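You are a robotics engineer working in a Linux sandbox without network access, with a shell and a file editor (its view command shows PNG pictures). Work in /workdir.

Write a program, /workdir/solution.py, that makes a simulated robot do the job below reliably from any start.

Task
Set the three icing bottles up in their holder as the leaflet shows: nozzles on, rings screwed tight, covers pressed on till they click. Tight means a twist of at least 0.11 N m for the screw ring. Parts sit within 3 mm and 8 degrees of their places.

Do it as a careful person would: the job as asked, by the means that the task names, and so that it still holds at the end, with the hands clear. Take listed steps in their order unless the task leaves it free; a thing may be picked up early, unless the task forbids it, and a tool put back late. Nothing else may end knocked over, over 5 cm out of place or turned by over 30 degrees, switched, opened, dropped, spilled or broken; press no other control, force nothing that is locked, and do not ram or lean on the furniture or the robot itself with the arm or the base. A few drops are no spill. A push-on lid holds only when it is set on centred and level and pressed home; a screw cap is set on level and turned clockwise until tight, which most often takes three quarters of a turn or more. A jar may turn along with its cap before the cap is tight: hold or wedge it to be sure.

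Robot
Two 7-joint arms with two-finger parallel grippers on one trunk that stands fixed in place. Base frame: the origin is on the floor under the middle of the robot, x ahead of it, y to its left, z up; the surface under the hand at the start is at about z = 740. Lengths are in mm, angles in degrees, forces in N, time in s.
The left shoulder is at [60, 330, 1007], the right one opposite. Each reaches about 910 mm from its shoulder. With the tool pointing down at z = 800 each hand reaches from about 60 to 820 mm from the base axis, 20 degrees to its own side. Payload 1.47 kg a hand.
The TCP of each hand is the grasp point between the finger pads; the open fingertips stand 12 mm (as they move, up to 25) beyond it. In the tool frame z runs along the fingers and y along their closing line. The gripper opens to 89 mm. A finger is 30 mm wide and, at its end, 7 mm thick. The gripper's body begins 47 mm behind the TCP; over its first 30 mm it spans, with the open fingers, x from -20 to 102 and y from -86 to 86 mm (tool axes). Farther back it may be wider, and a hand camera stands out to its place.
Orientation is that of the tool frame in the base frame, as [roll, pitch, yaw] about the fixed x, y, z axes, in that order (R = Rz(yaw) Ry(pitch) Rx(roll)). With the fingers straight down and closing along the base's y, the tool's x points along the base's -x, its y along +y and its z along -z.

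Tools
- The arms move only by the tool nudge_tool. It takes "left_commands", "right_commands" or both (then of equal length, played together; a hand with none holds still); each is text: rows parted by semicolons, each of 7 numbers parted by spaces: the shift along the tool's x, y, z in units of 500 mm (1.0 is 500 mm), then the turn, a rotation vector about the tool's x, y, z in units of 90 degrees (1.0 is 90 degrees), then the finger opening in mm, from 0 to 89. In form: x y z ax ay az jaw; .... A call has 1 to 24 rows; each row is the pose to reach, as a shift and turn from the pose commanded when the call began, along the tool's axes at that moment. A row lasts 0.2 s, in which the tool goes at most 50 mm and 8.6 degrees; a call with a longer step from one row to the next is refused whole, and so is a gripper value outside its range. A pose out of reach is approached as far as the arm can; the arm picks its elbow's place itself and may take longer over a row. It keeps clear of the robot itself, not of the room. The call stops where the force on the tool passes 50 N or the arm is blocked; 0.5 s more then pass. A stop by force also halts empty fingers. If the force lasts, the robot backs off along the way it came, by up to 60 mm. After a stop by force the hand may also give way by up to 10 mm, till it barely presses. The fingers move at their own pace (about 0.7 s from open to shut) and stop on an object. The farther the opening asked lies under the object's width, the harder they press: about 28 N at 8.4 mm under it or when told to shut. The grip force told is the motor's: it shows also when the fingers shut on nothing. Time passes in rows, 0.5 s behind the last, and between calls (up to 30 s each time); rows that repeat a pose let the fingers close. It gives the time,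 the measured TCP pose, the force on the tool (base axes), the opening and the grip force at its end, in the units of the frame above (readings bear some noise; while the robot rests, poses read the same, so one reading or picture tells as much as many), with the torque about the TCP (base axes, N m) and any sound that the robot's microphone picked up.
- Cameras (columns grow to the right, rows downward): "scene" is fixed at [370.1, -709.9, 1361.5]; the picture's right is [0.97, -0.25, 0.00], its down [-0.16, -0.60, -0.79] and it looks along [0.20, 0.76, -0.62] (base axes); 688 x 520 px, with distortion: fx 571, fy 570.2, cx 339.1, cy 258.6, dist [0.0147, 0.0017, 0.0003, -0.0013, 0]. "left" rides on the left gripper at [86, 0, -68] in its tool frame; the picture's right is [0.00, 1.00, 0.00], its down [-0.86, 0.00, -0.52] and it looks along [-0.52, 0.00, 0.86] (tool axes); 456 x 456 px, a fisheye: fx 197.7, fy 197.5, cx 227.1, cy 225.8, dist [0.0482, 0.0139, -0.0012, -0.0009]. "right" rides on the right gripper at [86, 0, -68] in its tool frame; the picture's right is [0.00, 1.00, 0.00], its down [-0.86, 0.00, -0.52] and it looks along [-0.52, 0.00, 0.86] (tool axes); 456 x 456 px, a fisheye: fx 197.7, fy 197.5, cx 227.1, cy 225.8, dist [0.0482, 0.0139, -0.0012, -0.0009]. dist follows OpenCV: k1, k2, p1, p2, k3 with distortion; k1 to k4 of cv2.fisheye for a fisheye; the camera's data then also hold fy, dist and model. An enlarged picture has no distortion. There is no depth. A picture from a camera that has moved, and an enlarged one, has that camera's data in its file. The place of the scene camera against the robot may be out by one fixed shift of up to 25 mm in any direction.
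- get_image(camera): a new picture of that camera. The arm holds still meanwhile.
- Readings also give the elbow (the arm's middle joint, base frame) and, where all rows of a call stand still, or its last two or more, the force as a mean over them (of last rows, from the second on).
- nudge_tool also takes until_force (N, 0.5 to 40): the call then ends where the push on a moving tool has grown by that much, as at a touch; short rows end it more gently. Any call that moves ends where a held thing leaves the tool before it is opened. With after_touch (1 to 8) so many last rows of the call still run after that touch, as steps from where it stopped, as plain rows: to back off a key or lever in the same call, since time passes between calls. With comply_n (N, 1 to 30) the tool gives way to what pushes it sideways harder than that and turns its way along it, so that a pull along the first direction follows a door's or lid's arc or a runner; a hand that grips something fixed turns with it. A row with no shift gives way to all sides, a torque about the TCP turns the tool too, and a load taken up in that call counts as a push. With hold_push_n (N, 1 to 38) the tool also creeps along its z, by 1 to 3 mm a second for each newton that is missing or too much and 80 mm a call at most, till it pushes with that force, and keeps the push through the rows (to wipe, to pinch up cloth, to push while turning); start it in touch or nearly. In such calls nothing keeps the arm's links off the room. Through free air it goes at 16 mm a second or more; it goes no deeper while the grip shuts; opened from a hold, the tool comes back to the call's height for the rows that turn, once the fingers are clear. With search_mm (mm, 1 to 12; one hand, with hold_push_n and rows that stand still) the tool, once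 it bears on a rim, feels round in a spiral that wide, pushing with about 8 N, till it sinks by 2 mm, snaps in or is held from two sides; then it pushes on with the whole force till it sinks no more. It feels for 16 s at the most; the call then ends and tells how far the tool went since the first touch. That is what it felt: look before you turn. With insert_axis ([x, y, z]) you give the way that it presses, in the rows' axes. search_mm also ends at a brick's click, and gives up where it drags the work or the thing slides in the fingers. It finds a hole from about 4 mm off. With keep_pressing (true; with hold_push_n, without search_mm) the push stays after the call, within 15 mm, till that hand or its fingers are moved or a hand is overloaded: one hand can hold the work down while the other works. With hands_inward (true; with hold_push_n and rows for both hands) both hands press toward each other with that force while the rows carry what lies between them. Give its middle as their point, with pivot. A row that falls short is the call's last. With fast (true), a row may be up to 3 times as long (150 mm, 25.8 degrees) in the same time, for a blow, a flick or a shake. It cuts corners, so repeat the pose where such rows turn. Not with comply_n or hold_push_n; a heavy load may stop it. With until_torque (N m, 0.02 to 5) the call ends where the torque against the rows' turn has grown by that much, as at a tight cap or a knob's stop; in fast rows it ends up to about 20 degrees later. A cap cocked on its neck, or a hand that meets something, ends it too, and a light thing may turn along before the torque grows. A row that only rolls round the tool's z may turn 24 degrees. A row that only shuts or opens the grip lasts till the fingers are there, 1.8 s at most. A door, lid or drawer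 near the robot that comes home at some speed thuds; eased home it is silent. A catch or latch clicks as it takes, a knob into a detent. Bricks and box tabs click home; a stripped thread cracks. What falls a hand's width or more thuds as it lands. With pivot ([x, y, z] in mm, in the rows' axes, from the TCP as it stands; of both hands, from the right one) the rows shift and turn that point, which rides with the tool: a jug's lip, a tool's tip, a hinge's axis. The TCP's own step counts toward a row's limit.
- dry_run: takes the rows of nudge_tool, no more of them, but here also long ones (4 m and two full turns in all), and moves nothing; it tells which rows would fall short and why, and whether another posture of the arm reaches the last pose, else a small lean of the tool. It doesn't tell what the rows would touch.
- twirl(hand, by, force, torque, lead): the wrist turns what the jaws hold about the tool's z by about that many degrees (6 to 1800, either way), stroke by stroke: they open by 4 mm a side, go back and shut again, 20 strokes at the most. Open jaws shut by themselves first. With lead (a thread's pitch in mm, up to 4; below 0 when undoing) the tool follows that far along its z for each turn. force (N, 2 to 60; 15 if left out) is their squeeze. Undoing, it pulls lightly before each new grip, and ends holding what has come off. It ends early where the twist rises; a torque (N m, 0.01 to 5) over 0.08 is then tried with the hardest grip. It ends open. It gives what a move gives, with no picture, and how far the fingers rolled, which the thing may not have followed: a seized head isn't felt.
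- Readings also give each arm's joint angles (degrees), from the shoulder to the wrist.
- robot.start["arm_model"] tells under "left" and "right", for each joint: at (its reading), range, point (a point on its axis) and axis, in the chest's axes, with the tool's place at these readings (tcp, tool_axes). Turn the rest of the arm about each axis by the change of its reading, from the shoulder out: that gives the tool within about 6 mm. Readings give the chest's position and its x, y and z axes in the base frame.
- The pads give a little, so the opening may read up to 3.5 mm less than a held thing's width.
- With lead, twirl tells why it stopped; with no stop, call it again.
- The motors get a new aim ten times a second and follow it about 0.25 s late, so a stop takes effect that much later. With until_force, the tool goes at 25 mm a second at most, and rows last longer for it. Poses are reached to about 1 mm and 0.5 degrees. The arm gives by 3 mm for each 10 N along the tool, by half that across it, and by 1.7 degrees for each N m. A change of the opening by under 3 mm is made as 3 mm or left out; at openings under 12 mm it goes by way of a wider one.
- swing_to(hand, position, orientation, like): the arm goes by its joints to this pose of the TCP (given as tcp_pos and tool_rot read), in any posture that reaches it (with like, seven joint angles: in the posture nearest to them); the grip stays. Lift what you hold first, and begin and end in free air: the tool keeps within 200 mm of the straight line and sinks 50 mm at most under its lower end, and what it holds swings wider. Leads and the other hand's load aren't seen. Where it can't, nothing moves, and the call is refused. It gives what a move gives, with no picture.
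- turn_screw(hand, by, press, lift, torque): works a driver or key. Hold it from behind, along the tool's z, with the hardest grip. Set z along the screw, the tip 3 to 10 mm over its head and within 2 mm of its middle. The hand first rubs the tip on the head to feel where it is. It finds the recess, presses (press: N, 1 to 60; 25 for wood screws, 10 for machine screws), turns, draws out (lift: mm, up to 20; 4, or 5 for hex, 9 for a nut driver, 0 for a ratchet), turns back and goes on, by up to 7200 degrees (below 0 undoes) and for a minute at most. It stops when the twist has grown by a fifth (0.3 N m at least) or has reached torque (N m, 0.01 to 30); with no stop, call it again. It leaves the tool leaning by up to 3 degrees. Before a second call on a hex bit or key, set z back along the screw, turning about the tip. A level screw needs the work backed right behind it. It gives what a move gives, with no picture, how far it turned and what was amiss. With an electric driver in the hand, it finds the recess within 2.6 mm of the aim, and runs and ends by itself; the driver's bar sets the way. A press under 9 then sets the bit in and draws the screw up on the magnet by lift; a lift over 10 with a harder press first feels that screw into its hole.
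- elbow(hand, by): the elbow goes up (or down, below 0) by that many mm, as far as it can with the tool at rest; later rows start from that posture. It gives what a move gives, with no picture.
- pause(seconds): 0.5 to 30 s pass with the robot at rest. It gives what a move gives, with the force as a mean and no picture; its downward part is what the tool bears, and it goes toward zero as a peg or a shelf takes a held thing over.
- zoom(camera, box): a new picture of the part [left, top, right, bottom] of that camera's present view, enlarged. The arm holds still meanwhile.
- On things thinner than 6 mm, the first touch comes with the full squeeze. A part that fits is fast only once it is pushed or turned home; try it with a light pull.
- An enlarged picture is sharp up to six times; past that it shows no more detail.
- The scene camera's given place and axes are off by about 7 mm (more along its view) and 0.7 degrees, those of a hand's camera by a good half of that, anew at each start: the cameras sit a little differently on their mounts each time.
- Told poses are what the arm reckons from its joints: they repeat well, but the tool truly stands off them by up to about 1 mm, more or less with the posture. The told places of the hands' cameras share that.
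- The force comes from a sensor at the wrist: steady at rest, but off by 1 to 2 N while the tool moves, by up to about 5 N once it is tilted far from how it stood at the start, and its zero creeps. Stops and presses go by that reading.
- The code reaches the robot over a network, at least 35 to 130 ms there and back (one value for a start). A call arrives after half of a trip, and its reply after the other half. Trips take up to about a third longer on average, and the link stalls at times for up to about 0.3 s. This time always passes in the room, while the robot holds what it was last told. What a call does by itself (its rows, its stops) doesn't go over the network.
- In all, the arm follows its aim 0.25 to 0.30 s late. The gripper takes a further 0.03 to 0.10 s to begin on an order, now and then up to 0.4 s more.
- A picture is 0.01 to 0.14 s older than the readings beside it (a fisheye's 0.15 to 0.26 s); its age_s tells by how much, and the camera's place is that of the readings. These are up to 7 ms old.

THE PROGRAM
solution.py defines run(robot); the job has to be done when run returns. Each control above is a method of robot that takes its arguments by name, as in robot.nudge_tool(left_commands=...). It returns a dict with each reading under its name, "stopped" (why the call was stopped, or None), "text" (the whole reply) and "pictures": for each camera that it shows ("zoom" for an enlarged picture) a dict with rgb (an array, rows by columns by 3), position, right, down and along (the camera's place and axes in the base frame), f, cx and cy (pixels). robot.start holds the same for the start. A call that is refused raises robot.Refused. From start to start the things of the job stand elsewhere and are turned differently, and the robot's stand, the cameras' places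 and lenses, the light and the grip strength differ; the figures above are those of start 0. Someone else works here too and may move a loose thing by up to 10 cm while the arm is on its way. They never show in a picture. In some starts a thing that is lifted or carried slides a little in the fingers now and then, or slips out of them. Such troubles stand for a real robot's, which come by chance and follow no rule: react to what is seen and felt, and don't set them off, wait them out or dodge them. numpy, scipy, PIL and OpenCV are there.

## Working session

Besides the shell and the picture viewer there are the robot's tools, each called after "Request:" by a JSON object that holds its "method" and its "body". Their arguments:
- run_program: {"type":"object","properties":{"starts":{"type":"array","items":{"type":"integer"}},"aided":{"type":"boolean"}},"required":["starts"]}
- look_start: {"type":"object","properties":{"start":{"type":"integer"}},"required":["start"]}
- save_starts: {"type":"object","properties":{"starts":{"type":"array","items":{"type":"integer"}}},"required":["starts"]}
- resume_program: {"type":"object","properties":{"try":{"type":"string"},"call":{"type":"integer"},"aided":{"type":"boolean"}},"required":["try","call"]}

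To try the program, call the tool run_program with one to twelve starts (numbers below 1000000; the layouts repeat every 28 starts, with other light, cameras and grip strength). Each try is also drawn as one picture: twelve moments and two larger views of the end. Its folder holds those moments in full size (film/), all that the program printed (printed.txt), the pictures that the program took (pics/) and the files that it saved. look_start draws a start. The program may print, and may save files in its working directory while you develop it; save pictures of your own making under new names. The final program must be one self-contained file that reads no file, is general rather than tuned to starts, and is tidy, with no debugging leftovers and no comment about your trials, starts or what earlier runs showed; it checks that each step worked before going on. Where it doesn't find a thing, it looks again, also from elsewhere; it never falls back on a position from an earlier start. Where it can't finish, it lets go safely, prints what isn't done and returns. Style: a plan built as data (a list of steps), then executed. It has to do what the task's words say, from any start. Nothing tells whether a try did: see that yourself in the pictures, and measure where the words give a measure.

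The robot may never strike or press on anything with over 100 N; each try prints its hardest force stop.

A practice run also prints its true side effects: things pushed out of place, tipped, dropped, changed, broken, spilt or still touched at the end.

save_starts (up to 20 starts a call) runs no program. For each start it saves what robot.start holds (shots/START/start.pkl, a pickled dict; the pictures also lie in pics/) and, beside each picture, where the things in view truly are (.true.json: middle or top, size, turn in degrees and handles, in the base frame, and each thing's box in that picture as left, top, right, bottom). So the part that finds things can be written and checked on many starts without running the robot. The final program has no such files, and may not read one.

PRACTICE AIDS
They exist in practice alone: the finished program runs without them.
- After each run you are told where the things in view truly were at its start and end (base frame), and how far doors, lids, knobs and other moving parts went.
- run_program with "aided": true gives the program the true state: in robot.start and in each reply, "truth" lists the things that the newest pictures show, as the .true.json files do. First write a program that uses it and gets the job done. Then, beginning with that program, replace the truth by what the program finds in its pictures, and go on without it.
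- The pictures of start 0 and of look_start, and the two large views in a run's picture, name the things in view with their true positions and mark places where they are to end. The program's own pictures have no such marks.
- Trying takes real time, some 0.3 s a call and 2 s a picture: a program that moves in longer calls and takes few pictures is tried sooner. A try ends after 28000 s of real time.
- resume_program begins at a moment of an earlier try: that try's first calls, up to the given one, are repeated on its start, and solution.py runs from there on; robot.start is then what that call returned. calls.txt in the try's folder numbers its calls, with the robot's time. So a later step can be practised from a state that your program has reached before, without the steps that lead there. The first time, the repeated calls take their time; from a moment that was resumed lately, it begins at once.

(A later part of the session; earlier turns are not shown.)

Request:
{"method": "run_program", "body": {"starts": [101,102,103,104,105,106,107,108,109,110,111,112], "aided": true}}

```text
start 101: the program ran to its end; ended at 690 s after 473 calls; force stops 0; side effects: none; picture: runs/030_start101/film.png
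truly, at the start (base frame, mm): bottle holder middle [649.0, 90.0, 755.0], turned -93.0 degrees; icing bottle middle [627.0, 357.0, 791.0], turned 81.0 degrees; round nozzle middle [645.0, 288.0, 758.0], turned 118.0 degrees; icing bottle middle [746.0, 339.0, 791.0], turned 46.0 degrees; star nozzle middle [446.0, 247.0, 759.0], turned -121.0 degrees; icing bottle middle [758.0, 223.0, 791.0], turned 13.0 degrees; grass nozzle middle [561.0, 123.0, 756.0], turned 150.0 degrees; screw ring middle [770.0, -26.0, 753.0], turned 12.0 degrees; nozzle cover middle [646.0, -136.0, 756.0], turned -96.0 degrees; screw ring middle [744.0, 57.0, 753.0], turned 74.0 degrees; nozzle cover middle [513.0, -26.0, 756.0], turned -53.0 degrees; screw ring middle [547.0, 66.0, 753.0], turned -163.0 degrees; nozzle cover middle [729.0, -136.0, 756.0], turned 18.0 degrees; stitch wheel middle [568.0, -228.0, 763.0], turned -90.0 degrees; edge wheel middle [568.0, -312.0, 763.0], turned -90.0 degrees; wavy wheel middle [658.0, -228.0, 763.0], turned -90.0 degrees
truly, at the end (base frame, mm): bottle holder middle [648.0, 90.0, 755.0], turned -92.0 degrees; icing bottle middle [652.0, 174.0, 797.0], turned -13.0 degrees; round nozzle middle [652.0, 174.0, 856.0], turned -81.0 degrees; icing bottle middle [649.0, 89.0, 797.0], turned -152.0 degrees; star nozzle middle [648.0, 89.0, 857.0], turned 56.0 degrees; icing bottle middle [646.0, 4.0, 797.0], turned 113.0 degrees; grass nozzle middle [645.0, 4.0, 854.0], turned -65.0 degrees; screw ring middle [652.0, 174.0, 836.0], turned -112.0 degrees; nozzle cover middle [652.0, 174.0, 864.0], turned 175.0 degrees; screw ring middle [649.0, 89.0, 836.0], turned -110.0 degrees; nozzle cover middle [649.0, 89.0, 864.0], turned 157.0 degrees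; screw ring middle [646.0, 4.0, 836.0], turned -48.0 degrees; nozzle cover middle [646.0, 4.0, 864.0], turned 157.0 degrees; short dowel straw middle [550.0, -709.0, 789.0], turned 90.0 degrees; folded blue t-shirt middle [588.0, 570.0, 771.0], turned -89.0 degrees; centre rod middle [596.0, -709.0, 838.0], turned 90.0 degrees
All done.

start 102: the program ran to its end; ended at 669 s after 442 calls; force stops 0; side effects: none; picture: runs/030_start102/film.png
truly, at the start (base frame, mm): bottle holder middle [567.0, 52.0, 755.0], turned 93.0 degrees; icing bottle middle [670.0, -131.0, 791.0], turned -115.0 degrees; round nozzle middle [412.0, -184.0, 758.0], turned 180.0 degrees; icing bottle middle [720.0, 46.0, 791.0], turned -169.0 degrees; star nozzle middle [541.0, 239.0, 759.0], turned -167.0 degrees; icing bottle middle [458.0, 186.0, 791.0], turned 30.0 degrees; grass nozzle middle [677.0, 169.0, 756.0], turned 51.0 degrees; screw ring middle [458.0, 35.0, 753.0], turned 10.0 degrees; nozzle cover middle [575.0, -180.0, 756.0], turned 115.0 degrees; screw ring middle [716.0, -60.0, 753.0], turned 63.0 degrees; nozzle cover middle [501.0, -285.0, 756.0], turned -175.0 degrees; screw ring middle [376.0, -89.0, 753.0], turned 85.0 degrees; nozzle cover middle [476.0, -202.0, 756.0], turned -160.0 degrees; stitch wheel middle [518.0, -378.0, 763.0], turned -90.0 degrees; folded blue t-shirt middle [538.0, 421.0, 771.0], turned -89.0 degrees; wavy wheel middle [608.0, -378.0, 763.0], turned -90.0 degrees
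truly, at the end (base frame, mm): bottle holder middle [569.0, 54.0, 755.0], turned 92.0 degrees; icing bottle middle [571.0, -32.0, 797.0], turned 27.0 degrees; round nozzle middle [571.0, -32.0, 856.0], turned 68.0 degrees; icing bottle middle [568.0, 53.0, 797.0], turned 8.0 degrees; star nozzle middle [569.0, 53.0, 857.0], turned 99.0 degrees; icing bottle middle [566.0, 139.0, 797.0], turned 171.0 degrees; grass nozzle middle [567.0, 139.0, 854.0], turned -168.0 degrees; screw ring middle [571.0, -32.0, 836.0], turned -148.0 degrees; nozzle cover middle [571.0, -32.0, 864.0], turned -76.0 degrees; screw ring middle [568.0, 53.0, 836.0], turned -15.0 degrees; nozzle cover middle [568.0, 53.0, 864.0], turned 155.0 degrees; screw ring middle [566.0, 139.0, 836.0], turned -119.0 degrees; nozzle cover middle [566.0, 139.0, 864.0], turned 171.0 degrees; edge wheel middle [518.0, -462.0, 763.0], turned -90.0 degrees; folded blue t-shirt middle [538.0, 421.0, 771.0], turned -89.0 degrees; stitch wheel middle [518.0, -378.0, 763.0], turned -90.0 degrees
All done.

start 103: the program ran to its end; ended at 679 s after 437 calls; force stops 0; side effects: none; picture: runs/030_start103/film.png
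truly, at the start (base frame, mm): bottle holder middle [413.0, 113.0, 755.0], turned 93.0 degrees; icing bottle middle [754.0, 378.0, 791.0], turned -153.0 degrees; round nozzle middle [668.0, 168.0, 758.0], turned 25.0 degrees; icing bottle middle [643.0, 100.0, 791.0], turned 107.0 degrees; star nozzle middle [742.0, 150.0, 759.0], turned -97.0 degrees; icing bottle middle [626.0, 286.0, 791.0], turned -94.0 degrees; grass nozzle middle [445.0, 321.0, 756.0], turned 153.0 degrees; screw ring middle [589.0, -125.0, 753.0], turned 19.0 degrees; nozzle cover middle [751.0, 5.0, 756.0], turned 92.0 degrees; screw ring middle [723.0, 72.0, 753.0], turned 139.0 degrees; nozzle cover middle [588.0, 181.0, 756.0], turned 165.0 degrees; screw ring middle [666.0, -135.0, 753.0], turned -150.0 degrees; nozzle cover middle [460.0, -131.0, 756.0], turned -140.0 degrees; stitch wheel middle [568.0, -228.0, 763.0], turned -90.0 degrees; folded blue t-shirt middle [588.0, 571.0, 771.0], turned -89.0 degrees; folded blue t-shirt middle [598.0, 575.0, 750.0], turned -91.0 degrees
truly, at the end (base frame, mm): bottle holder middle [410.0, 114.0, 755.0], turned 94.0 degrees; icing bottle middle [415.0, 29.0, 797.0], turned -23.0 degrees; round nozzle middle [415.0, 30.0, 856.0], turned 156.0 degrees; icing bottle middle [410.0, 114.0, 797.0], turned -78.0 degrees; star nozzle middle [410.0, 113.0, 857.0], turned 19.0 degrees; icing bottle middle [404.0, 199.0, 797.0], turned 34.0 degrees; grass nozzle middle [404.0, 200.0, 854.0], turned -137.0 degrees; screw ring middle [415.0, 29.0, 836.0], turned -90.0 degrees; nozzle cover middle [415.0, 29.0, 864.0], turned -127.0 degrees; screw ring middle [410.0, 114.0, 836.0], turned -77.0 degrees; nozzle cover middle [410.0, 114.0, 864.0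], turned 27.0 degrees; screw ring middle [404.0, 199.0, 836.0], turned 24.0 degrees; nozzle cover middle [404.0, 199.0, 864.0], turned 21.0 degrees; folded blue t-shirt middle [588.0, 571.0, 771.0], turned -89.0 degrees; folded blue t-shirt middle [598.0, 575.0, 750.0], turned -91.0 degrees; edge wheel middle [568.0, -312.0, 763.0], turned -90.0 degrees
All done.

start 104: the program ran to its end; ended at 799 s after 508 calls; force stops 0; side effects: none; picture: runs/030_start104/film.png
truly, at the start (base frame, mm): bottle holder middle [614.0, -47.0, 755.0], turned -86.0 degrees; icing bottle middle [631.0, 152.0, 791.0], turned -79.0 degrees; round nozzle middle [558.0, 205.0, 758.0], turned 143.0 degrees; icing bottle middle [440.0, 217.0, 791.0], turned -80.0 degrees; star nozzle middle [518.0, -38.0, 759.0], turned 110.0 degrees; icing bottle middle [736.0, 139.0, 791.0], turned 70.0 degrees; grass nozzle middle [408.0, 99.0, 756.0], turned 125.0 degrees; screw ring middle [475.0, -219.0, 753.0], turned 81.0 degrees; nozzle cover middle [458.0, -95.0, 756.0], turned -141.0 degrees; screw ring middle [735.0, 53.0, 753.0], turned 94.0 degrees; nozzle cover middle [321.0, -126.0, 756.0], turned 101.0 degrees; screw ring middle [410.0, -23.0, 753.0], turned -81.0 degrees; nozzle cover middle [477.0, 59.0, 756.0], turned 18.0 degrees; folded blue t-shirt middle [538.0, 421.0, 771.0], turned -89.0 degrees; folded blue t-shirt middle [548.0, 425.0, 750.0], turned -91.0 degrees; stitch wheel middle [518.0, -378.0, 763.0], turned -90.0 degrees
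truly, at the end (base frame, mm): bottle holder middle [614.0, -47.0, 755.0], turned -86.0 degrees; icing bottle middle [608.0, 37.0, 797.0], turned 128.0 degrees; round nozzle middle [608.0, 37.0, 856.0], turned -27.0 degrees; icing bottle middle [614.0, -46.0, 797.0], turned 156.0 degrees; star nozzle middle [615.0, -46.0, 857.0], turned 74.0 degrees; icing bottle middle [620.0, -131.0, 797.0], turned -164.0 degrees; grass nozzle middle [620.0, -132.0, 854.0], turned 10.0 degrees; screw ring middle [608.0, 37.0, 836.0], turned -117.0 degrees; nozzle cover middle [608.0, 37.0, 864.0], turned 166.0 degrees; screw ring middle [614.0, -46.0, 836.0], turned -73.0 degrees; nozzle cover middle [614.0, -46.0, 864.0], turned -162.0 degrees; screw ring middle [620.0, -131.0, 836.0], turned 75.0 degrees; nozzle cover middle [620.0, -131.0, 864.0], turned -156.0 degrees; edge wheel middle [518.0, -462.0, 763.0], turned -90.0 degrees; folded blue t-shirt middle [538.0, 421.0, 771.0], turned -89.0 degrees; stitch wheel middle [518.0, -378.0, 763.0], turned -90.0 degrees
mount red cover: the red cover can't be put down from this grip
All done.

start 105: the program ran to its end; ended at 684 s after 443 calls; force stops 0; side effects: none; picture: runs/030_start105/film.png
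truly, at the start (base frame, mm): bottle holder middle [403.0, 26.0, 755.0], turned 165.0 degrees; icing bottle middle [411.0, 185.0, 791.0], turned -33.0 degrees; round nozzle middle [498.0, 225.0, 758.0], turned 31.0 degrees; icing bottle middle [569.0, 248.0, 791.0], turned -151.0 degrees; star nozzle middle [661.0, 164.0, 759.0], turned 15.0 degrees; icing bottle middle [659.0, 23.0, 791.0], turned 97.0 degrees; grass nozzle middle [666.0, 330.0, 756.0], turned -88.0 degrees; screw ring middle [426.0, -165.0, 753.0], turned 7.0 degrees; nozzle cover middle [674.0, 102.0, 756.0], turned 79.0 degrees; screw ring middle [586.0, -53.0, 753.0], turned -161.0 degrees; nozzle cover middle [656.0, -113.0, 756.0], turned 157.0 degrees; screw ring middle [526.0, -185.0, 753.0], turned 16.0 degrees; nozzle cover middle [586.0, 71.0, 756.0], turned 118.0 degrees; stitch wheel middle [518.0, -278.0, 763.0], turned -90.0 degrees; wavy wheel middle [608.0, -278.0, 763.0], turned -90.0 degrees; folded blue t-shirt middle [538.0, 521.0, 771.0], turned -89.0 degrees
truly, at the end (base frame, mm): bottle holder middle [402.0, 26.0, 755.0], turned 165.0 degrees; icing bottle middle [484.0, 5.0, 797.0], turned 98.0 degrees; round nozzle middle [483.0, 5.0, 856.0], turned 176.0 degrees; icing bottle middle [402.0, 26.0, 797.0], turned -38.0 degrees; star nozzle middle [402.0, 27.0, 857.0], turned -108.0 degrees; icing bottle middle [320.0, 48.0, 797.0], turned -10.0 degrees; grass nozzle middle [320.0, 48.0, 854.0], turned -165.0 degrees; screw ring middle [484.0, 5.0, 836.0], turned 77.0 degrees; nozzle cover middle [484.0, 5.0, 864.0], turned 95.0 degrees; screw ring middle [402.0, 26.0, 836.0], turned 28.0 degrees; nozzle cover middle [402.0, 26.0, 864.0], turned -108.0 degrees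; screw ring middle [320.0, 48.0, 836.0], turned 143.0 degrees; nozzle cover middle [320.0, 48.0, 864.0], turned -163.0 degrees; folded blue t-shirt middle [538.0, 521.0, 771.0], turned -89.0 degrees; folded blue t-shirt middle [548.0, 525.0, 750.0], turned -91.0 degrees; edge wheel middle [518.0, -362.0, 763.0], turned -90.0 degrees
truly, parts that move: light switch rocker turns from -7 (shut) to 7 (open) degrees: 7 at the start, 7 to 7 on the way, 7 at the end
All done.

start 106: the program ran to its end; ended at 801 s after 569 calls; force stops 0; side effects: none; picture: runs/030_start106/film.png
truly, at the start (base frame, mm): bottle holder middle [659.0, -17.0, 755.0], turned -92.0 degrees; icing bottle middle [525.0, 262.0, 791.0], turned -76.0 degrees; round nozzle middle [496.0, 99.0, 758.0], turned -139.0 degrees; icing bottle middle [749.0, 199.0, 791.0], turned 88.0 degrees; star nozzle middle [755.0, -41.0, 759.0], turned -5.0 degrees; icing bottle middle [572.0, 32.0, 791.0], turned 175.0 degrees; grass nozzle middle [450.0, 190.0, 756.0], turned 82.0 degrees; screw ring middle [365.0, -112.0, 753.0], turned -101.0 degrees; nozzle cover middle [747.0, -243.0, 756.0], turned -46.0 degrees; screw ring middle [774.0, 45.0, 753.0], turned -128.0 degrees; nozzle cover middle [578.0, -207.0, 756.0], turned 77.0 degrees; screw ring middle [436.0, 4.0, 753.0], turned -20.0 degrees; nozzle cover middle [510.0, -114.0, 756.0], turned -88.0 degrees; folded blue t-shirt middle [588.0, 471.0, 771.0], turned -89.0 degrees; folded blue t-shirt middle [598.0, 475.0, 750.0], turned -91.0 degrees; stitch wheel middle [568.0, -328.0, 763.0], turned -90.0 degrees
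truly, at the end (base frame, mm): bottle holder middle [659.0, -17.0, 755.0], turned -92.0 degrees; icing bottle middle [663.0, 67.0, 797.0], turned -140.0 degrees; round nozzle middle [663.0, 67.0, 856.0], turned 128.0 degrees; icing bottle middle [659.0, -17.0, 797.0], turned -96.0 degrees; star nozzle middle [659.0, -17.0, 857.0], turned 171.0 degrees; icing bottle middle [656.0, -102.0, 797.0], turned 47.0 degrees; grass nozzle middle [656.0, -102.0, 854.0], turned -90.0 degrees; screw ring middle [663.0, 67.0, 836.0], turned 121.0 degrees; nozzle cover middle [663.0, 67.0, 864.0], turned 143.0 degrees; screw ring middle [659.0, -17.0, 836.0], turned 94.0 degrees; nozzle cover middle [659.0, -17.0, 864.0], turned 159.0 degrees; screw ring middle [656.0, -102.0, 836.0], turned 159.0 degrees; nozzle cover middle [656.0, -102.0, 864.0], turned -167.0 degrees; folded blue t-shirt middle [588.0, 471.0, 771.0], turned -89.0 degrees; edge wheel middle [568.0, -412.0, 763.0], turned -90.0 degrees; folded blue t-shirt middle [598.0, 475.0, 750.0], turned -91.0 degrees
truly, parts that move: light switch rocker turns from -7 (shut) to 7 (open) degrees: 7 at the start, 7 to 7 on the way, 7 at the end
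mount red ring: the green cover is not where it was
mount green ring: the green ring is not where it was
All done.

start 107: the program ran to its end; ended at 783 s after 520 calls; force stops 0; side effects: none; picture: runs/030_start107/film.png
truly, at the start (base frame, mm): bottle holder middle [598.0, 65.0, 755.0], turned -90.0 degrees; icing bottle middle [534.0, 275.0, 791.0], turned 149.0 degrees; round nozzle middle [636.0, 275.0, 758.0], turned 170.0 degrees; icing bottle middle [691.0, 141.0, 791.0], turned -74.0 degrees; star nozzle middle [482.0, 200.0, 759.0], turned 117.0 degrees; icing bottle middle [415.0, 57.0, 791.0], turned 123.0 degrees; grass nozzle middle [481.0, 2.0, 756.0], turned 154.0 degrees; screw ring middle [422.0, -155.0, 753.0], turned -156.0 degrees; nozzle cover middle [369.0, -46.0, 756.0], turned 84.0 degrees; screw ring middle [609.0, -147.0, 753.0], turned -153.0 degrees; nozzle cover middle [480.0, -83.0, 756.0], turned 84.0 degrees; screw ring middle [699.0, -67.0, 753.0], turned -80.0 degrees; nozzle cover middle [698.0, -2.0, 756.0], turned -6.0 degrees; folded blue t-shirt middle [538.0, 521.0, 771.0], turned -89.0 degrees; stitch wheel middle [518.0, -278.0, 763.0], turned -90.0 degrees; folded blue t-shirt middle [548.0, 525.0, 750.0], turned -91.0 degrees
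truly, at the end (base frame, mm): bottle holder middle [597.0, 65.0, 755.0], turned -91.0 degrees; icing bottle middle [599.0, 150.0, 797.0], turned -25.0 degrees; round nozzle middle [599.0, 150.0, 856.0], turned 57.0 degrees; icing bottle middle [597.0, 64.0, 797.0], turned 104.0 degrees; star nozzle middle [597.0, 65.0, 857.0], turned -95.0 degrees; icing bottle middle [596.0, -19.0, 797.0], turned -54.0 degrees; grass nozzle middle [596.0, -19.0, 854.0], turned 19.0 degrees; screw ring middle [599.0, 150.0, 836.0], turned -121.0 degrees; nozzle cover middle [599.0, 150.0, 864.0], turned 168.0 degrees; screw ring middle [597.0, 64.0, 836.0], turned 85.0 degrees; nozzle cover middle [597.0, 64.0, 864.0], turned -161.0 degrees; screw ring middle [596.0, -19.0, 836.0], turned 149.0 degrees; nozzle cover middle [596.0, -19.0, 864.0], turned -169.0 degrees; folded blue t-shirt middle [538.0, 521.0, 771.0], turned -89.0 degrees; folded blue t-shirt middle [548.0, 525.0, 750.0], turned -91.0 degrees; short dowel straw middle [500.0, -759.0, 789.0], turned 90.0 degrees
truly, parts that move: light switch rocker turns from -7 (shut) to 7 (open) degrees: 7 at the start, 7 to 7 on the way, 7 at the end
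mount green grass: the grass nozzle is not where it was
All done.

start 108: the program ran to its end; ended at 803 s after 511 calls; force stops 0; side effects: none; picture: runs/030_start108/film.png
truly, at the start (base frame, mm): bottle holder middle [595.0, -22.0, 755.0], turned -88.0 degrees; icing bottle middle [698.0, 94.0, 791.0], turned 62.0 degrees; round nozzle middle [374.0, 190.0, 758.0], turned -78.0 degrees; icing bottle middle [545.0, 164.0, 791.0], turned -106.0 degrees; star nozzle middle [711.0, -23.0, 759.0], turned 128.0 degrees; icing bottle middle [494.0, -32.0, 791.0], turned -176.0 degrees; grass nozzle middle [460.0, 172.0, 756.0], turned 66.0 degrees; screw ring middle [371.0, -68.0, 753.0], turned 102.0 degrees; nozzle cover middle [740.0, -101.0, 756.0], turned 88.0 degrees; screw ring middle [671.0, -217.0, 753.0], turned -56.0 degrees; nozzle cover middle [688.0, -128.0, 756.0], turned 95.0 degrees; screw ring middle [571.0, -215.0, 753.0], turned -170.0 degrees; nozzle cover middle [302.0, -124.0, 756.0], turned 1.0 degrees; stitch wheel middle [518.0, -378.0, 763.0], turned -90.0 degrees; wavy wheel middle [608.0, -378.0, 763.0], turned -90.0 degrees; edge wheel middle [518.0, -462.0, 763.0], turned -90.0 degrees
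truly, at the end (base frame, mm): bottle holder middle [594.0, -23.0, 755.0], turned -87.0 degrees; icing bottle middle [590.0, 61.0, 797.0], turned -93.0 degrees; round nozzle middle [589.0, 61.0, 856.0], turned -173.0 degrees; icing bottle middle [594.0, -23.0, 797.0], turned 41.0 degrees; icing bottle middle [599.0, -107.0, 797.0], turned 134.0 degrees; grass nozzle middle [599.0, -107.0, 854.0], turned -12.0 degrees; screw ring middle [590.0, 61.0, 836.0], turned 3.0 degrees; nozzle cover middle [590.0, 61.0, 864.0], turned -179.0 degrees; screw ring middle [594.0, -23.0, 836.0], turned 100.0 degrees; nozzle cover middle [594.0, -23.0, 864.0], turned 171.0 degrees; screw ring middle [599.0, -107.0, 836.0], turned 54.0 degrees; nozzle cover middle [599.0, -107.0, 864.0], turned -163.0 degrees; edge wheel middle [518.0, -462.0, 763.0], turned -90.0 degrees; folded blue t-shirt middle [538.0, 421.0, 771.0], turned -89.0 degrees; stitch wheel middle [518.0, -378.0, 763.0], turned -90.0 degrees; folded blue t-shirt middle [548.0, 425.0, 750.0], turned -91.0 degrees
mount green ring: the green ring is not in the fingers as it should be
All done.

start 109: the program ran to its end; ended at 755 s after 515 calls; force stops 0; side effects: none; picture: runs/030_start109/film.png
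truly, at the start (base frame, mm): bottle holder middle [588.0, 9.0, 755.0], turned -86.0 degrees; icing bottle middle [601.0, 190.0, 791.0], turned 119.0 degrees; round nozzle middle [532.0, -190.0, 758.0], turned -176.0 degrees; icing bottle middle [521.0, 194.0, 791.0], turned 101.0 degrees; star nozzle middle [486.0, 52.0, 759.0], turned 113.0 degrees; icing bottle middle [752.0, 240.0, 791.0], turned -15.0 degrees; grass nozzle middle [385.0, 31.0, 756.0], turned -36.0 degrees; screw ring middle [637.0, -227.0, 753.0], turned 16.0 degrees; nozzle cover middle [396.0, -153.0, 756.0], turned -77.0 degrees; screw ring middle [681.0, 74.0, 753.0], turned -119.0 degrees; nozzle cover middle [679.0, 5.0, 756.0], turned -100.0 degrees; screw ring middle [327.0, -232.0, 753.0], turned 103.0 degrees; nozzle cover middle [483.0, -52.0, 756.0], turned -73.0 degrees; stitch wheel middle [518.0, -328.0, 763.0], turned -90.0 degrees; wavy wheel middle [608.0, -328.0, 763.0], turned -90.0 degrees; edge wheel middle [518.0, -412.0, 763.0], turned -90.0 degrees
truly, at the end (base frame, mm): bottle holder middle [589.0, 8.0, 755.0], turned -88.0 degrees; icing bottle middle [585.0, 93.0, 797.0], turned -51.0 degrees; round nozzle middle [585.0, 93.0, 856.0], turned 89.0 degrees; icing bottle middle [588.0, 8.0, 797.0], turned -133.0 degrees; star nozzle middle [588.0, 7.0, 857.0], turned -73.0 degrees; icing bottle middle [593.0, -76.0, 797.0], turned 149.0 degrees; grass nozzle middle [594.0, -76.0, 854.0], turned -159.0 degrees; screw ring middle [585.0, 93.0, 836.0], turned -108.0 degrees; nozzle cover middle [585.0, 93.0, 864.0], turned 159.0 degrees; screw ring middle [588.0, 8.0, 836.0], turned -50.0 degrees; nozzle cover middle [588.0, 8.0, 864.0], turned 166.0 degrees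; screw ring middle [593.0, -76.0, 836.0], turned 26.0 degrees; nozzle cover middle [593.0, -76.0, 864.0], turned -170.0 degrees; folded blue t-shirt middle [538.0, 471.0, 771.0], turned -89.0 degrees; edge wheel middle [518.0, -412.0, 763.0], turned -90.0 degrees; folded blue t-shirt middle [548.0, 475.0, 750.0], turned -91.0 degrees
mount green ring: the green ring is not in the fingers as it should be
All done.

start 110: the program ran to its end; ended at 1142 s after 771 calls; force stops 0; side effects: none; picture: runs/030_start110/film.png
truly, at the start (base frame, mm): bottle holder middle [737.0, 89.0, 755.0], turned 5.0 degrees; icing bottle middle [616.0, 306.0, 791.0], turned 87.0 degrees; round nozzle middle [812.0, 286.0, 758.0], turned 129.0 degrees; icing bottle middle [530.0, 206.0, 791.0], turned -171.0 degrees; star nozzle middle [619.0, 218.0, 759.0], turned -55.0 degrees; icing bottle middle [522.0, 132.0, 791.0], turned 150.0 degrees; grass nozzle middle [557.0, 335.0, 756.0], turned -118.0 degrees; screw ring middle [757.0, 205.0, 753.0], turned 19.0 degrees; nozzle cover middle [546.0, 27.0, 756.0], turned -33.0 degrees; screw ring middle [468.0, 1.0, 753.0], turned -155.0 degrees; nozzle cover middle [751.0, -158.0, 756.0], turned 96.0 degrees; screw ring middle [601.0, -76.0, 753.0], turned -16.0 degrees; nozzle cover middle [495.0, -160.0, 756.0], turned 99.0 degrees; stitch wheel middle [618.0, -278.0, 763.0], turned -90.0 degrees; folded blue t-shirt middle [638.0, 521.0, 771.0], turned -89.0 degrees; edge wheel middle [618.0, -362.0, 763.0], turned -90.0 degrees
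truly, at the end (base frame, mm): bottle holder middle [736.0, 89.0, 755.0], turned 5.0 degrees; icing bottle middle [652.0, 82.0, 797.0], turned 13.0 degrees; round nozzle middle [652.0, 82.0, 856.0], turned 24.0 degrees; icing bottle middle [737.0, 89.0, 797.0], turned 178.0 degrees; star nozzle middle [737.0, 89.0, 857.0], turned -112.0 degrees; icing bottle middle [820.0, 95.0, 797.0], turned 68.0 degrees; grass nozzle middle [820.0, 96.0, 854.0], turned 24.0 degrees; screw ring middle [652.0, 82.0, 836.0], turned -40.0 degrees; nozzle cover middle [652.0, 82.0, 864.0], turned 155.0 degrees; screw ring middle [737.0, 89.0, 836.0], turned 117.0 degrees; nozzle cover middle [737.0, 89.0, 864.0], turned -85.0 degrees; screw ring middle [820.0, 95.0, 836.0], turned -129.0 degrees; nozzle cover middle [820.0, 95.0, 864.0], turned 115.0 degrees; folded blue t-shirt middle [638.0, 521.0, 771.0], turned -89.0 degrees
screw green ring: the green ring stands too high
All done.

start 111: the program ran to its end; ended at 712 s after 451 calls; force stops 0; side effects: none; picture: runs/030_start111/film.png
truly, at the start (base frame, mm): bottle holder middle [531.0, 14.0, 755.0], turned 154.0 degrees; icing bottle middle [576.0, 171.0, 791.0], turned 112.0 degrees; round nozzle middle [700.0, 141.0, 758.0], turned 85.0 degrees; icing bottle middle [407.0, 186.0, 791.0], turned -138.0 degrees; star nozzle middle [645.0, 194.0, 759.0], turned 150.0 degrees; icing bottle middle [724.0, 243.0, 791.0], turned 116.0 degrees; grass nozzle middle [740.0, 74.0, 756.0], turned -135.0 degrees; screw ring middle [702.0, -89.0, 753.0], turned 104.0 degrees; nozzle cover middle [739.0, -185.0, 756.0], turned -19.0 degrees; screw ring middle [535.0, -168.0, 753.0], turned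 147.0 degrees; nozzle cover middle [515.0, -242.0, 756.0], turned -116.0 degrees; screw ring middle [772.0, -104.0, 753.0], turned 20.0 degrees; nozzle cover middle [631.0, -200.0, 756.0], turned -6.0 degrees; stitch wheel middle [568.0, -328.0, 763.0], turned -90.0 degrees; edge wheel middle [568.0, -412.0, 763.0], turned -90.0 degrees; wavy wheel middle [658.0, -328.0, 763.0], turned -90.0 degrees
truly, at the end (base frame, mm): bottle holder middle [531.0, 14.0, 755.0], turned 153.0 degrees; icing bottle middle [606.0, -25.0, 797.0], turned -77.0 degrees; round nozzle middle [606.0, -25.0, 856.0], turned -60.0 degrees; icing bottle middle [531.0, 14.0, 797.0], turned 68.0 degrees; star nozzle middle [531.0, 14.0, 857.0], turned -17.0 degrees; icing bottle middle [455.0, 53.0, 797.0], turned -19.0 degrees; grass nozzle middle [454.0, 53.0, 854.0], turned 77.0 degrees; screw ring middle [606.0, -25.0, 836.0], turned -86.0 degrees; nozzle cover middle [606.0, -25.0, 864.0], turned -58.0 degrees; screw ring middle [531.0, 14.0, 836.0], turned -83.0 degrees; nozzle cover middle [531.0, 14.0, 864.0], turned -113.0 degrees; screw ring middle [455.0, 53.0, 836.0], turned -114.0 degrees; nozzle cover middle [455.0, 53.0, 864.0], turned 162.0 degrees; folded blue t-shirt middle [588.0, 471.0, 771.0], turned -89.0 degrees; edge wheel middle [568.0, -412.0, 763.0], turned -90.0 degrees; folded blue t-shirt middle [598.0, 475.0, 750.0], turned -91.0 degrees
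All done.

start 112: the program ran to its end; ended at 706 s after 478 calls; force stops 0; side effects: none; picture: runs/030_start112/film.png
truly, at the start (base frame, mm): bottle holder middle [583.0, -33.0, 755.0], turned -77.0 degrees; icing bottle middle [702.0, -19.0, 791.0], turned 134.0 degrees; round nozzle middle [406.0, -76.0, 758.0], turned -54.0 degrees; icing bottle middle [716.0, 154.0, 791.0], turned 59.0 degrees; star nozzle middle [470.0, 100.0, 759.0], turned -79.0 degrees; icing bottle middle [359.0, 27.0, 791.0], turned 150.0 degrees; grass nozzle middle [517.0, 227.0, 756.0], turned 128.0 degrees; screw ring middle [418.0, -331.0, 753.0], turned -176.0 degrees; nozzle cover middle [680.0, -254.0, 756.0], turned -167.0 degrees; screw ring middle [591.0, -225.0, 753.0], turned 128.0 degrees; nozzle cover middle [707.0, -172.0, 756.0], turned 127.0 degrees; screw ring middle [430.0, -216.0, 753.0], turned 11.0 degrees; nozzle cover middle [456.0, -135.0, 756.0], turned 103.0 degrees; folded blue t-shirt middle [538.0, 421.0, 771.0], turned -89.0 degrees; folded blue t-shirt middle [548.0, 425.0, 750.0], turned -91.0 degrees; stitch wheel middle [518.0, -378.0, 763.0], turned -90.0 degrees
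truly, at the end (base frame, mm): bottle holder middle [584.0, -33.0, 755.0], turned -76.0 degrees; icing bottle middle [563.0, 50.0, 797.0], turned -55.0 degrees; round nozzle middle [563.0, 49.0, 856.0], turned 118.0 degrees; icing bottle middle [583.0, -33.0, 797.0], turned 123.0 degrees; star nozzle middle [583.0, -33.0, 857.0], turned 72.0 degrees; icing bottle middle [604.0, -115.0, 797.0], turned -22.0 degrees; grass nozzle middle [604.0, -114.0, 854.0], turned -45.0 degrees; screw ring middle [563.0, 50.0, 836.0], turned -20.0 degrees; nozzle cover middle [563.0, 50.0, 864.0], turned 157.0 degrees; screw ring middle [583.0, -33.0, 836.0], turned -6.0 degrees; nozzle cover middle [583.0, -33.0, 864.0], turned -174.0 degrees; screw ring middle [604.0, -115.0, 836.0], turned -161.0 degrees; nozzle cover middle [604.0, -115.0, 864.0], turned -161.0 degrees; edge wheel middle [518.0, -462.0, 763.0], turned -90.0 degrees; folded blue t-shirt middle [538.0, 421.0, 771.0], turned -89.0 degrees; stitch wheel middle [518.0, -378.0, 763.0], turned -90.0 degrees
All done.
```

```bash
cd /workdir && python3 dev/rep.py 030 2>&1 | cut -c1-260; grep -l -i "blocked\|crack" runs/030_start*/log.txt; grep -h "HEARD" runs/030_start*/log.txt | sed 's/.*HEARD//' | sort | uniq -c
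```

```text
##### 030_start101 END calls=473 sim=690 real=1288
 gaps 0.2 -0.3 -0.2 -0.6 -0.8 -0.3 1.1 0.6 0.1 -1.2 -0.5 -0.1 | costs 3 5 5 5 5 10 13 14 8 12 11 19 | Fside 7
 twist <0/310> .01 .01 .03 .03 .07 <0/310> .26 || <0/310> .00 .01 .00 .03 .08 <0/310> .20 || <0/320> .02 .01 .02 .00 .10 <0/320> .15 .18
 weak ['#80 refind round nozzle 0.35']
   #200 screw(red ring) STOP stopped in row 2 (left hand): the torque grew by the amount asked; the commanded pose is n 
   #362 screw(green ring) STOP stopped in row 2 (left hand): the torque grew by the amount asked; the commanded pose is n 
   #371 screw(green ring) STOP stopped in row 2 (left hand): the torque grew by the amount asked; the commanded pose is n 
   #426 mount(green cover) -> low_way(green cover) None
##### 030_start102 END calls=442 sim=669 real=1306
 gaps -0.6 -0.1 -0.3 -0.3 -0.5 1.4 0.3 0.7 1.0 -1.2 -0.7 2.8 | costs 3 6 3 5 7 5 6 8 5 10 14 10 | Fside 9
 twist <0/320> .02 .01 .00 .02 .08 <0/320> .18 || <0/310> .01 .03 .02 .03 .07 <0/320> .26 || <0/320> .04 .02 .01 .02 .09 <0/320> .25
 weak ['#81 refind round nozzle 0.36']
   #199 screw(red ring) STOP stopped in row 2 (right hand): the torque grew by the amount asked; the commanded pose is  
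   #269 screw(blue ring) STOP stopped in row 2 (left hand): the torque grew by the amount asked; the commanded pose is n 
   #402 mount(green cover) #402 631.0 nudge r n=2 d=[0.0, 0.0, 0.0] a=[0.0, -0.0, 0.0] j=0 {'hold_push_n': 8, 'search_mm': 4} p= [557.0, 143.7, 862.4] [-179.3, 85.0, 165.0] F= [
##### 030_start103 END calls=437 sim=679 real=1238
 gaps 0.4 0.6 0.3 -1.2 -0.8 -0.5 1.3 0.7 0.7 0.0 -0.7 -0.6 | costs 5 3 3 5 7 5 6 8 6 18 10 11 | Fside 9
 twist <0/320> .02 .02 .03 .01 .09 <0/320> .22 || <0/320> .02 .01 .02 .03 .09 <0/320> .22 || <0/320> .02 - .02 .01 .07 <0/320> .23
 weak ['#46 refind round nozzle 0.33', '#80 refind round nozzle 0.34']
   #198 screw(red ring) STOP stopped in row 2 (left hand): the torque grew by the amount asked; the commanded pose is n 
   #269 screw(blue ring) STOP stopped in row 2 (right hand): the torque grew by the amount asked; the commanded pose is  
   #344 screw(green ring) STOP stopped in row 2 (left hand): the torque grew by the amount asked; the commanded pose is n 
##### 030_start104 END calls=508 sim=799 real=1493
 gaps 0.2 0.4 0.2 -0.3 0.1 0.6 0.1 0.9 0.3 -1.0 4.3 -0.5 -0.9 0.4 | costs 3 5 7 5 6 5 6 10 5 10 13 10 12 | Fside 8
 twist <0/320> .01 .01 .01 .01 .10 <0/310> .27 || <0/310> .02 .02 .03 .02 .08 <0/310> .26 || <0/320> .02 .02 .02 .01 .09 <0/320> .25
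 weak ['#29 refind round nozzle 0.37', '#82 refind round nozzle 0.37', '#100 refind star nozzle 0.35']
   #202 screw(red ring) STOP stopped in row 2 (left hand): the torque grew by the amount asked; the commanded pose is n 
   #275 screw(blue ring) STOP stopped in row 2 (right hand): the torque grew by the amount asked; the commanded pose is  
   #344 screw(green ring) STOP stopped in row 2 (right hand): the torque grew by the amount asked; the commanded pose is  
   #360 mount(red cover) refit_held() sup=0.43 moved=[-2.3, 0.7, 10.3] tool=[-6.5, -0.4, 10.4] turn=[-0.1, 39.8, -0.4] err=[0.9, -0.6, -1.9] ttilt=38
   #360 TROUBLE mount(red cover):  carry(39.0) the red cover can't be put down from this grip 
   #418 mount(red cover) #418 677.8 nudge r n=2 d=[0.0, 0.0, 0.0] a=[-0.0, -0.0, 0.0] j=0 {'hold_push_n': 8, 'search_mm': 4} p= [601.6, 43.4, 859.0] [1.2, -83.6, 148.2] F= [0.
##### 030_start105 END calls=443 sim=684 real=1222
 gaps -0.1 0.4 -0.1 -0.8 0.0 -0.3 0.9 0.7 2.9 -0.6 -0.4 -0.5 | costs 3 3 5 5 5 6 5 6 6 15 13 10 | Fside 10
 twist <0/320> .01 .01 .02 .01 .06 <0/320> .15 .24 || <0/320> .02 .02 .03 .02 .15 <0/320> .21 || <0/310> - .02 .02 .00 .08 <0/310> .20
 weak ['#29 refind round nozzle 0.36', '#46 refind round nozzle 0.26', '#63 refind star nozzle 0.37', '#80 refind round nozzle 0.2']
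   #197 screw(red ring) STOP stopped in row 2 (right hand): the torque grew by the amount asked; the commanded pose is  
   #206 screw(red ring) STOP stopped in row 2 (right hand): the torque grew by the amount asked; the commanded pose is  
   #274 screw(blue ring) STOP stopped in row 2 (left hand): the torque grew by the amount asked; the commanded pose is n 
   #292 mount(green ring) #292 464.6 nudge r n=2 d=[0.0, 0.0, 0.0] a=[0.0, 0.0, 0.0] j=0 {'hold_push_n': 8, 'search_mm': 4} p= [323.5, 49.6, 861.7] [-179.9, 0.3, 0.7] F= [-0.8,
   #344 screw(green ring) STOP stopped in row 2 (right hand): the torque grew by the amount asked; the commanded pose is  
   #360 mount(red cover) refit_held() sup=0.49 moved=[1.3, 1.9, -3.2] tool=[3.4, 0.9, -1.1] turn=[0.0, 2.1, -0.4] err=[0.5, -0.0, -1.2] ttilt=2
##### 030_start106 END calls=565 sim=801 real=1442
 gaps 0.0 -0.5 0.1 -0.4 0.4 0.1 0.8 0.8 0.8 -0.1 -0.9 0.2 | costs 4 5 4 5 12 5 6 6 16 6 6 16 13 11 | Fside 9
 twist <0/310> .02 .01 .01 .01 .10 <0/310> .26 || <0/310> .02 .01 .02 .01 .12 <0/310> .20 || <0/320> .02 - .01 .01 .11 <0/320> .24
 weak ['#82 refind round nozzle 0.35', '#84 refind round nozzle 0.34']
   #135 TROUBLE mount(red ring):  refind(green cover) the green cover is not where it was 0.36
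   #248 screw(red ring) STOP stopped in row 2 (left hand): the torque grew by the amount asked; the commanded pose is n 
   #343 TROUBLE mount(green ring):  refind(green ring) the green ring is not where it was 0.16
   #457 screw(green ring) STOP stopped in row 2 (right hand): the torque grew by the amount asked; the commanded pose is  
   #468 mount(red cover) -> low_way(red cover) None
   #469 mount(red cover) REFUSED swing_to it found no way there; nothing moved {'hand': 'right', 'position': [655.5081423261895, 71.13863588634818, 1021.7725012527784], 'orien
   #469 mount(red cover) REFUSED swing_to it found no way there; nothing moved {'hand': 'right', 'position': [699.7540711630947, -85.1806820568259, 994.7362506263892], 'orient
   #469 mount(red cover) REFUSED swing_to it found no way there; nothing moved {'hand': 'right', 'position': [721.8770355815474, -163.34034102841295, 981.2181253131946], 'orie
   #470 mount(red cover) REFUSED swing_to it found no way there; nothing moved {'hand': 'right', 'position': [699.7540711630947, -85.1806820568259, 994.7362506263892], 'orient
##### 030_start107 END calls=520 sim=783 real=1399
 gaps 0.2 -0.5 -0.2 -0.1 0.1 1.1 -0.4 0.8 0.6 -0.2 -0.4 -0.7 -0.7 | costs 3 4 3 5 5 5 7 7 7 10 10 11 20* 10 | Fside 7
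 twist <0/320> .00 .02 .03 .03 .07 <0/320> .24 || <0/310> .03 .01 .01 .03 .07 <0/310> .24 || <0/320> .01 .02 .01 .01 .08 <0/320> .25
 weak ['#29 refind star nozzle 0.36', '#46 refind round nozzle 0.37', '#82 refind round nozzle 0.34']
   #119 TROUBLE mount(grass nozzle):  refind(grass nozzle) the grass nozzle is not where it was 0.04
   #239 screw(red ring) STOP stopped in row 2 (left hand): the torque grew by the amount asked; the commanded pose is n 
##### 030_start108 END calls=511 sim=803 real=1489
 gaps 0.7 0.6 0.6 -0.5 2.1 1.3 0.7 0.7 0.7 2.4 -0.7 -0.7 1.0 | costs 5 4 3 6 8 5 5 6 7 7 21* 10 23 11 | Fside 6
 twist <0/310> .02 .02 .02 .02 .09 <0/310> .27 || <0/320> .00 - .00 .02 .08 <0/320> .19 || <0/310> .02 .02 .03 .03 .10 <0/310> .29
 weak ['#46 refind round nozzle 0.31', '#82 refind round nozzle 0.36']
   #113 mount(star nozzle) #113 186.3 nudge r n=2 d=[0.0, 0.0, -0.0] a=[-0.0, -0.0, -0.0] j=0 {'hold_push_n': 8, 'search_mm': 4} p= [595.1, -23.8, 867.9] [179.9, -11.5, 59.5] F=
   #205 screw(red ring) STOP stopped in row 2 (left hand): the torque grew by the amount asked; the commanded pose is n 
   #277 screw(blue ring) STOP stopped in row 2 (right hand): the torque grew by the amount asked; the commanded pose is  
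   #289 mount(green ring) STOP stopped in row 5 (right hand): the held thing left the tool; the commanded pose is now the 
   #289 TROUBLE mount(green ring):  carry(52.0) the green ring is not in the fingers as it should be 
   #392 screw(green ring) STOP stopped in row 2 (right hand): the torque grew by the amount asked; the commanded pose is  
   #408 mount(red cover) refit_held() sup=0.69 moved=[2.8, 2.1, 2.5] tool=[3.0, 0.9, -2.8] turn=[0.0, 0.8, 0.0] err=[1.2, 1.3, 2.2] ttilt=96
##### 030_start109 END calls=515 sim=755 real=1426
 gaps 0.3 -0.4 -0.7 0.2 -0.5 0.6 0.6 0.8 0.9 -0.7 0.2 -0.4 0.1 | costs 3 3 5 6 6 5 7 10 7 9 10 13* 12 12 | Fside 9
 twist <0/310> .02 .01 .00 - .10 <0/310> .25 || <0/320> .00 .01 .00 .03 .10 <0/320> .24 || <0/310> .01 .00 .03 .01 .09 <0/310> .24
 weak ['#81 refind round nozzle 0.31']
   #199 screw(red ring) STOP stopped in row 2 (left hand): the torque grew by the amount asked; the commanded pose is n 
   #277 screw(blue ring) STOP stopped in row 2 (left hand): the torque grew by the amount asked; the commanded pose is n 
   #289 mount(green ring) STOP stopped in row 13 (left hand): the held thing left the tool; the commanded pose is now the 
   #289 TROUBLE mount(green ring):  carry(52.0) the green ring is not in the fingers as it should be 
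   #395 screw(green ring) STOP stopped in row 2 (right hand): the torque grew by the amount asked; the commanded pose is  
   #431 mount(blue cover) refit_held() sup=0.63 moved=[0.2, 3.1, 2.5] tool=[3.9, 0.1, -0.6] turn=[0.1, 9.8, 0.1] err=[1.5, 3.6, 0.6] ttilt=104
   #450 mount(blue cover) refit_held() sup=0.57 moved=[-2.7, -0.6, -0.7] tool=[0.9, -0.5, -1.2] turn=[0.0, 4.0, -0.0] err=[0.9, -0.6, -0.5] ttilt=3
##### 030_start110 END calls=771 sim=1141 real=1978
 gaps 0.5 -4.2 -0.9 -0.7 -1.1 0.9 0.1 -0.2 2.9 0.8 -0.1 -1.1 -0.6 | costs 3 6 11 8 7 12 7 7 12 11 24 14 | Fside 9
 twist <0/310> .03 .03 .01 - .05 .13 <0/310> .24 || <25/100> .03 .02 .00 .00 .02 .01 .03 - .01 - .01 - .02 .00 .08 <25/100> .26 || <35/90> .03 - .01 .07 <35/90> || <35/90> - - .01 - .01 .01 - .01 .03 - - .05 .09 <35/90> .19
 weak ['#84 refind round nozzle 0.32']
   #56 mount(blue bottle) refit_held() sup=0.60 moved=[-3.4, 1.7, -5.4] tool=[-4.6, -0.8, 4.5] turn=[0.0, -0.2, 0.0] err=[-1.1, 0.6, -1.3] ttilt=0
   #60 mount(blue bottle) refit_held() sup=0.60 moved=[2.9, -1.3, 4.7] tool=[3.7, 0.3, -4.0] turn=[-0.1, 0.4, -0.0] err=[-0.9, 0.4, -1.0] ttilt=0
   #215 screw(red ring) STOP stopped in row 2 (left hand): the torque grew by the amount asked; the commanded pose is n 
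   #232 mount(blue ring) #232 373.7 nudge l n=2 d=[-0.0, -0.0, -0.0] a=[-0.0, -0.0, 0.0] j=0 {'hold_push_n': 8, 'search_mm': 4} p= [736.8, 88.9, 863.8] [179.8, -12.9, -15.7] F
   #402 screw(blue ring) STOP stopped in row 4 (left hand): the torque grew by the amount asked; the commanded pose is n 
   #475 screw(green ring) high by 5.1
   #475 TROUBLE screw(green ring):  screw(green ring) the green ring stands too high 
##### 030_start111 END calls=445 sim=712 real=1271
 gaps 0.3 -0.3 -0.2 -0.9 0.0 0.0 0.9 1.6 0.8 -1.7 -0.1 0.5 | costs 4 3 5 6 5 7 8 6 9 21 12 11 | Fside 9
 twist <0/320> .02 .03 .01 .02 .10 <0/320> .31 || <0/310> .01 .00 .00 .01 .08 <0/310> .27 || <0/310> .01 .01 .02 .02 .13 <0/310> .23
 weak ['#63 refind round nozzle 0.35', '#80 refind round nozzle 0.32']
   #205 screw(red ring) STOP stopped in row 2 (right hand): the torque grew by the amount asked; the commanded pose is  
   #275 screw(blue ring) STOP stopped in row 2 (left hand): the torque grew by the amount asked; the commanded pose is n 
   #344 screw(green ring) STOP stopped in row 2 (left hand): the torque grew by the amount asked; the commanded pose is n 
   #356 mount(red cover) -> low_way(red cover) None
   #357 mount(red cover) REFUSED swing_to it found no way there; nothing moved {'hand': 'right', 'position': [611.2797509368492, -34.83999012968086, 1021.9706465799841], 'orie
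   #357 mount(red cover) REFUSED swing_to it found no way there; nothing moved {'hand': 'right', 'position': [673.0398754684245, -109.66999506484044, 996.035323289992], 'orien
   #357 mount(red cover) REFUSED swing_to it found no way there; nothing moved {'hand': 'right', 'position': [703.9199377342122, -147.08499753242023, 983.067661644996], 'orien
   #358 mount(red cover) REFUSED swing_to it found no way there; nothing moved {'hand': 'right', 'position': [673.0398754684245, -109.66999506484044, 996.035323289992], 'orien
   #359 mount(red cover) REFUSED swing_to it found no way there; nothing moved {'hand': 'right', 'position': [611.2797509368492, -34.83999012968086, 1021.9706465799841], 'orie
   #359 mount(red cover) REFUSED swing_to it found no way there; nothing moved {'hand': 'right', 'position': [654.2898754684245, -88.76999506484043, 1002.5853232899921], 'orie
##### 030_start112 END calls=478 sim=706 real=1278
 gaps 0.5 -0.2 -0.9 -0.4 0.6 -0.2 0.8 1.7 0.9 -1.0 -1.1 -0.7 | costs 5 5 3 5 5 8 6 6 5 10 14 10 | Fside 9
 twist <0/320> .03 .02 .01 .01 .12 <0/320> .18 || <0/320> .01 .00 .02 - .15 <0/320> .14 .14 .11 .24 || <0/320> .02 .03 .01 .01 .06 <0/320> .24
 weak ['#28 refind blue cover 0.37', '#64 refind round nozzle 0.37', '#82 refind round nozzle 0.36']
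   #276 screw(blue ring) STOP stopped in row 2 (right hand): the torque grew by the amount asked; the commanded pose is  
   #285 screw(blue ring) STOP stopped in row 2 (right hand): the torque grew by the amount asked; the commanded pose is  
   #294 screw(blue ring) STOP stopped in row 2 (right hand): the torque grew by the amount asked; the commanded pose is  
   #305 screw(blue ring) STOP stopped in row 2 (right hand): the torque grew by the amount asked; the commanded pose is  
   #377 screw(green ring) STOP stopped in row 2 (right hand): the torque grew by the amount asked; the commanded pose is  
     36  snap
```

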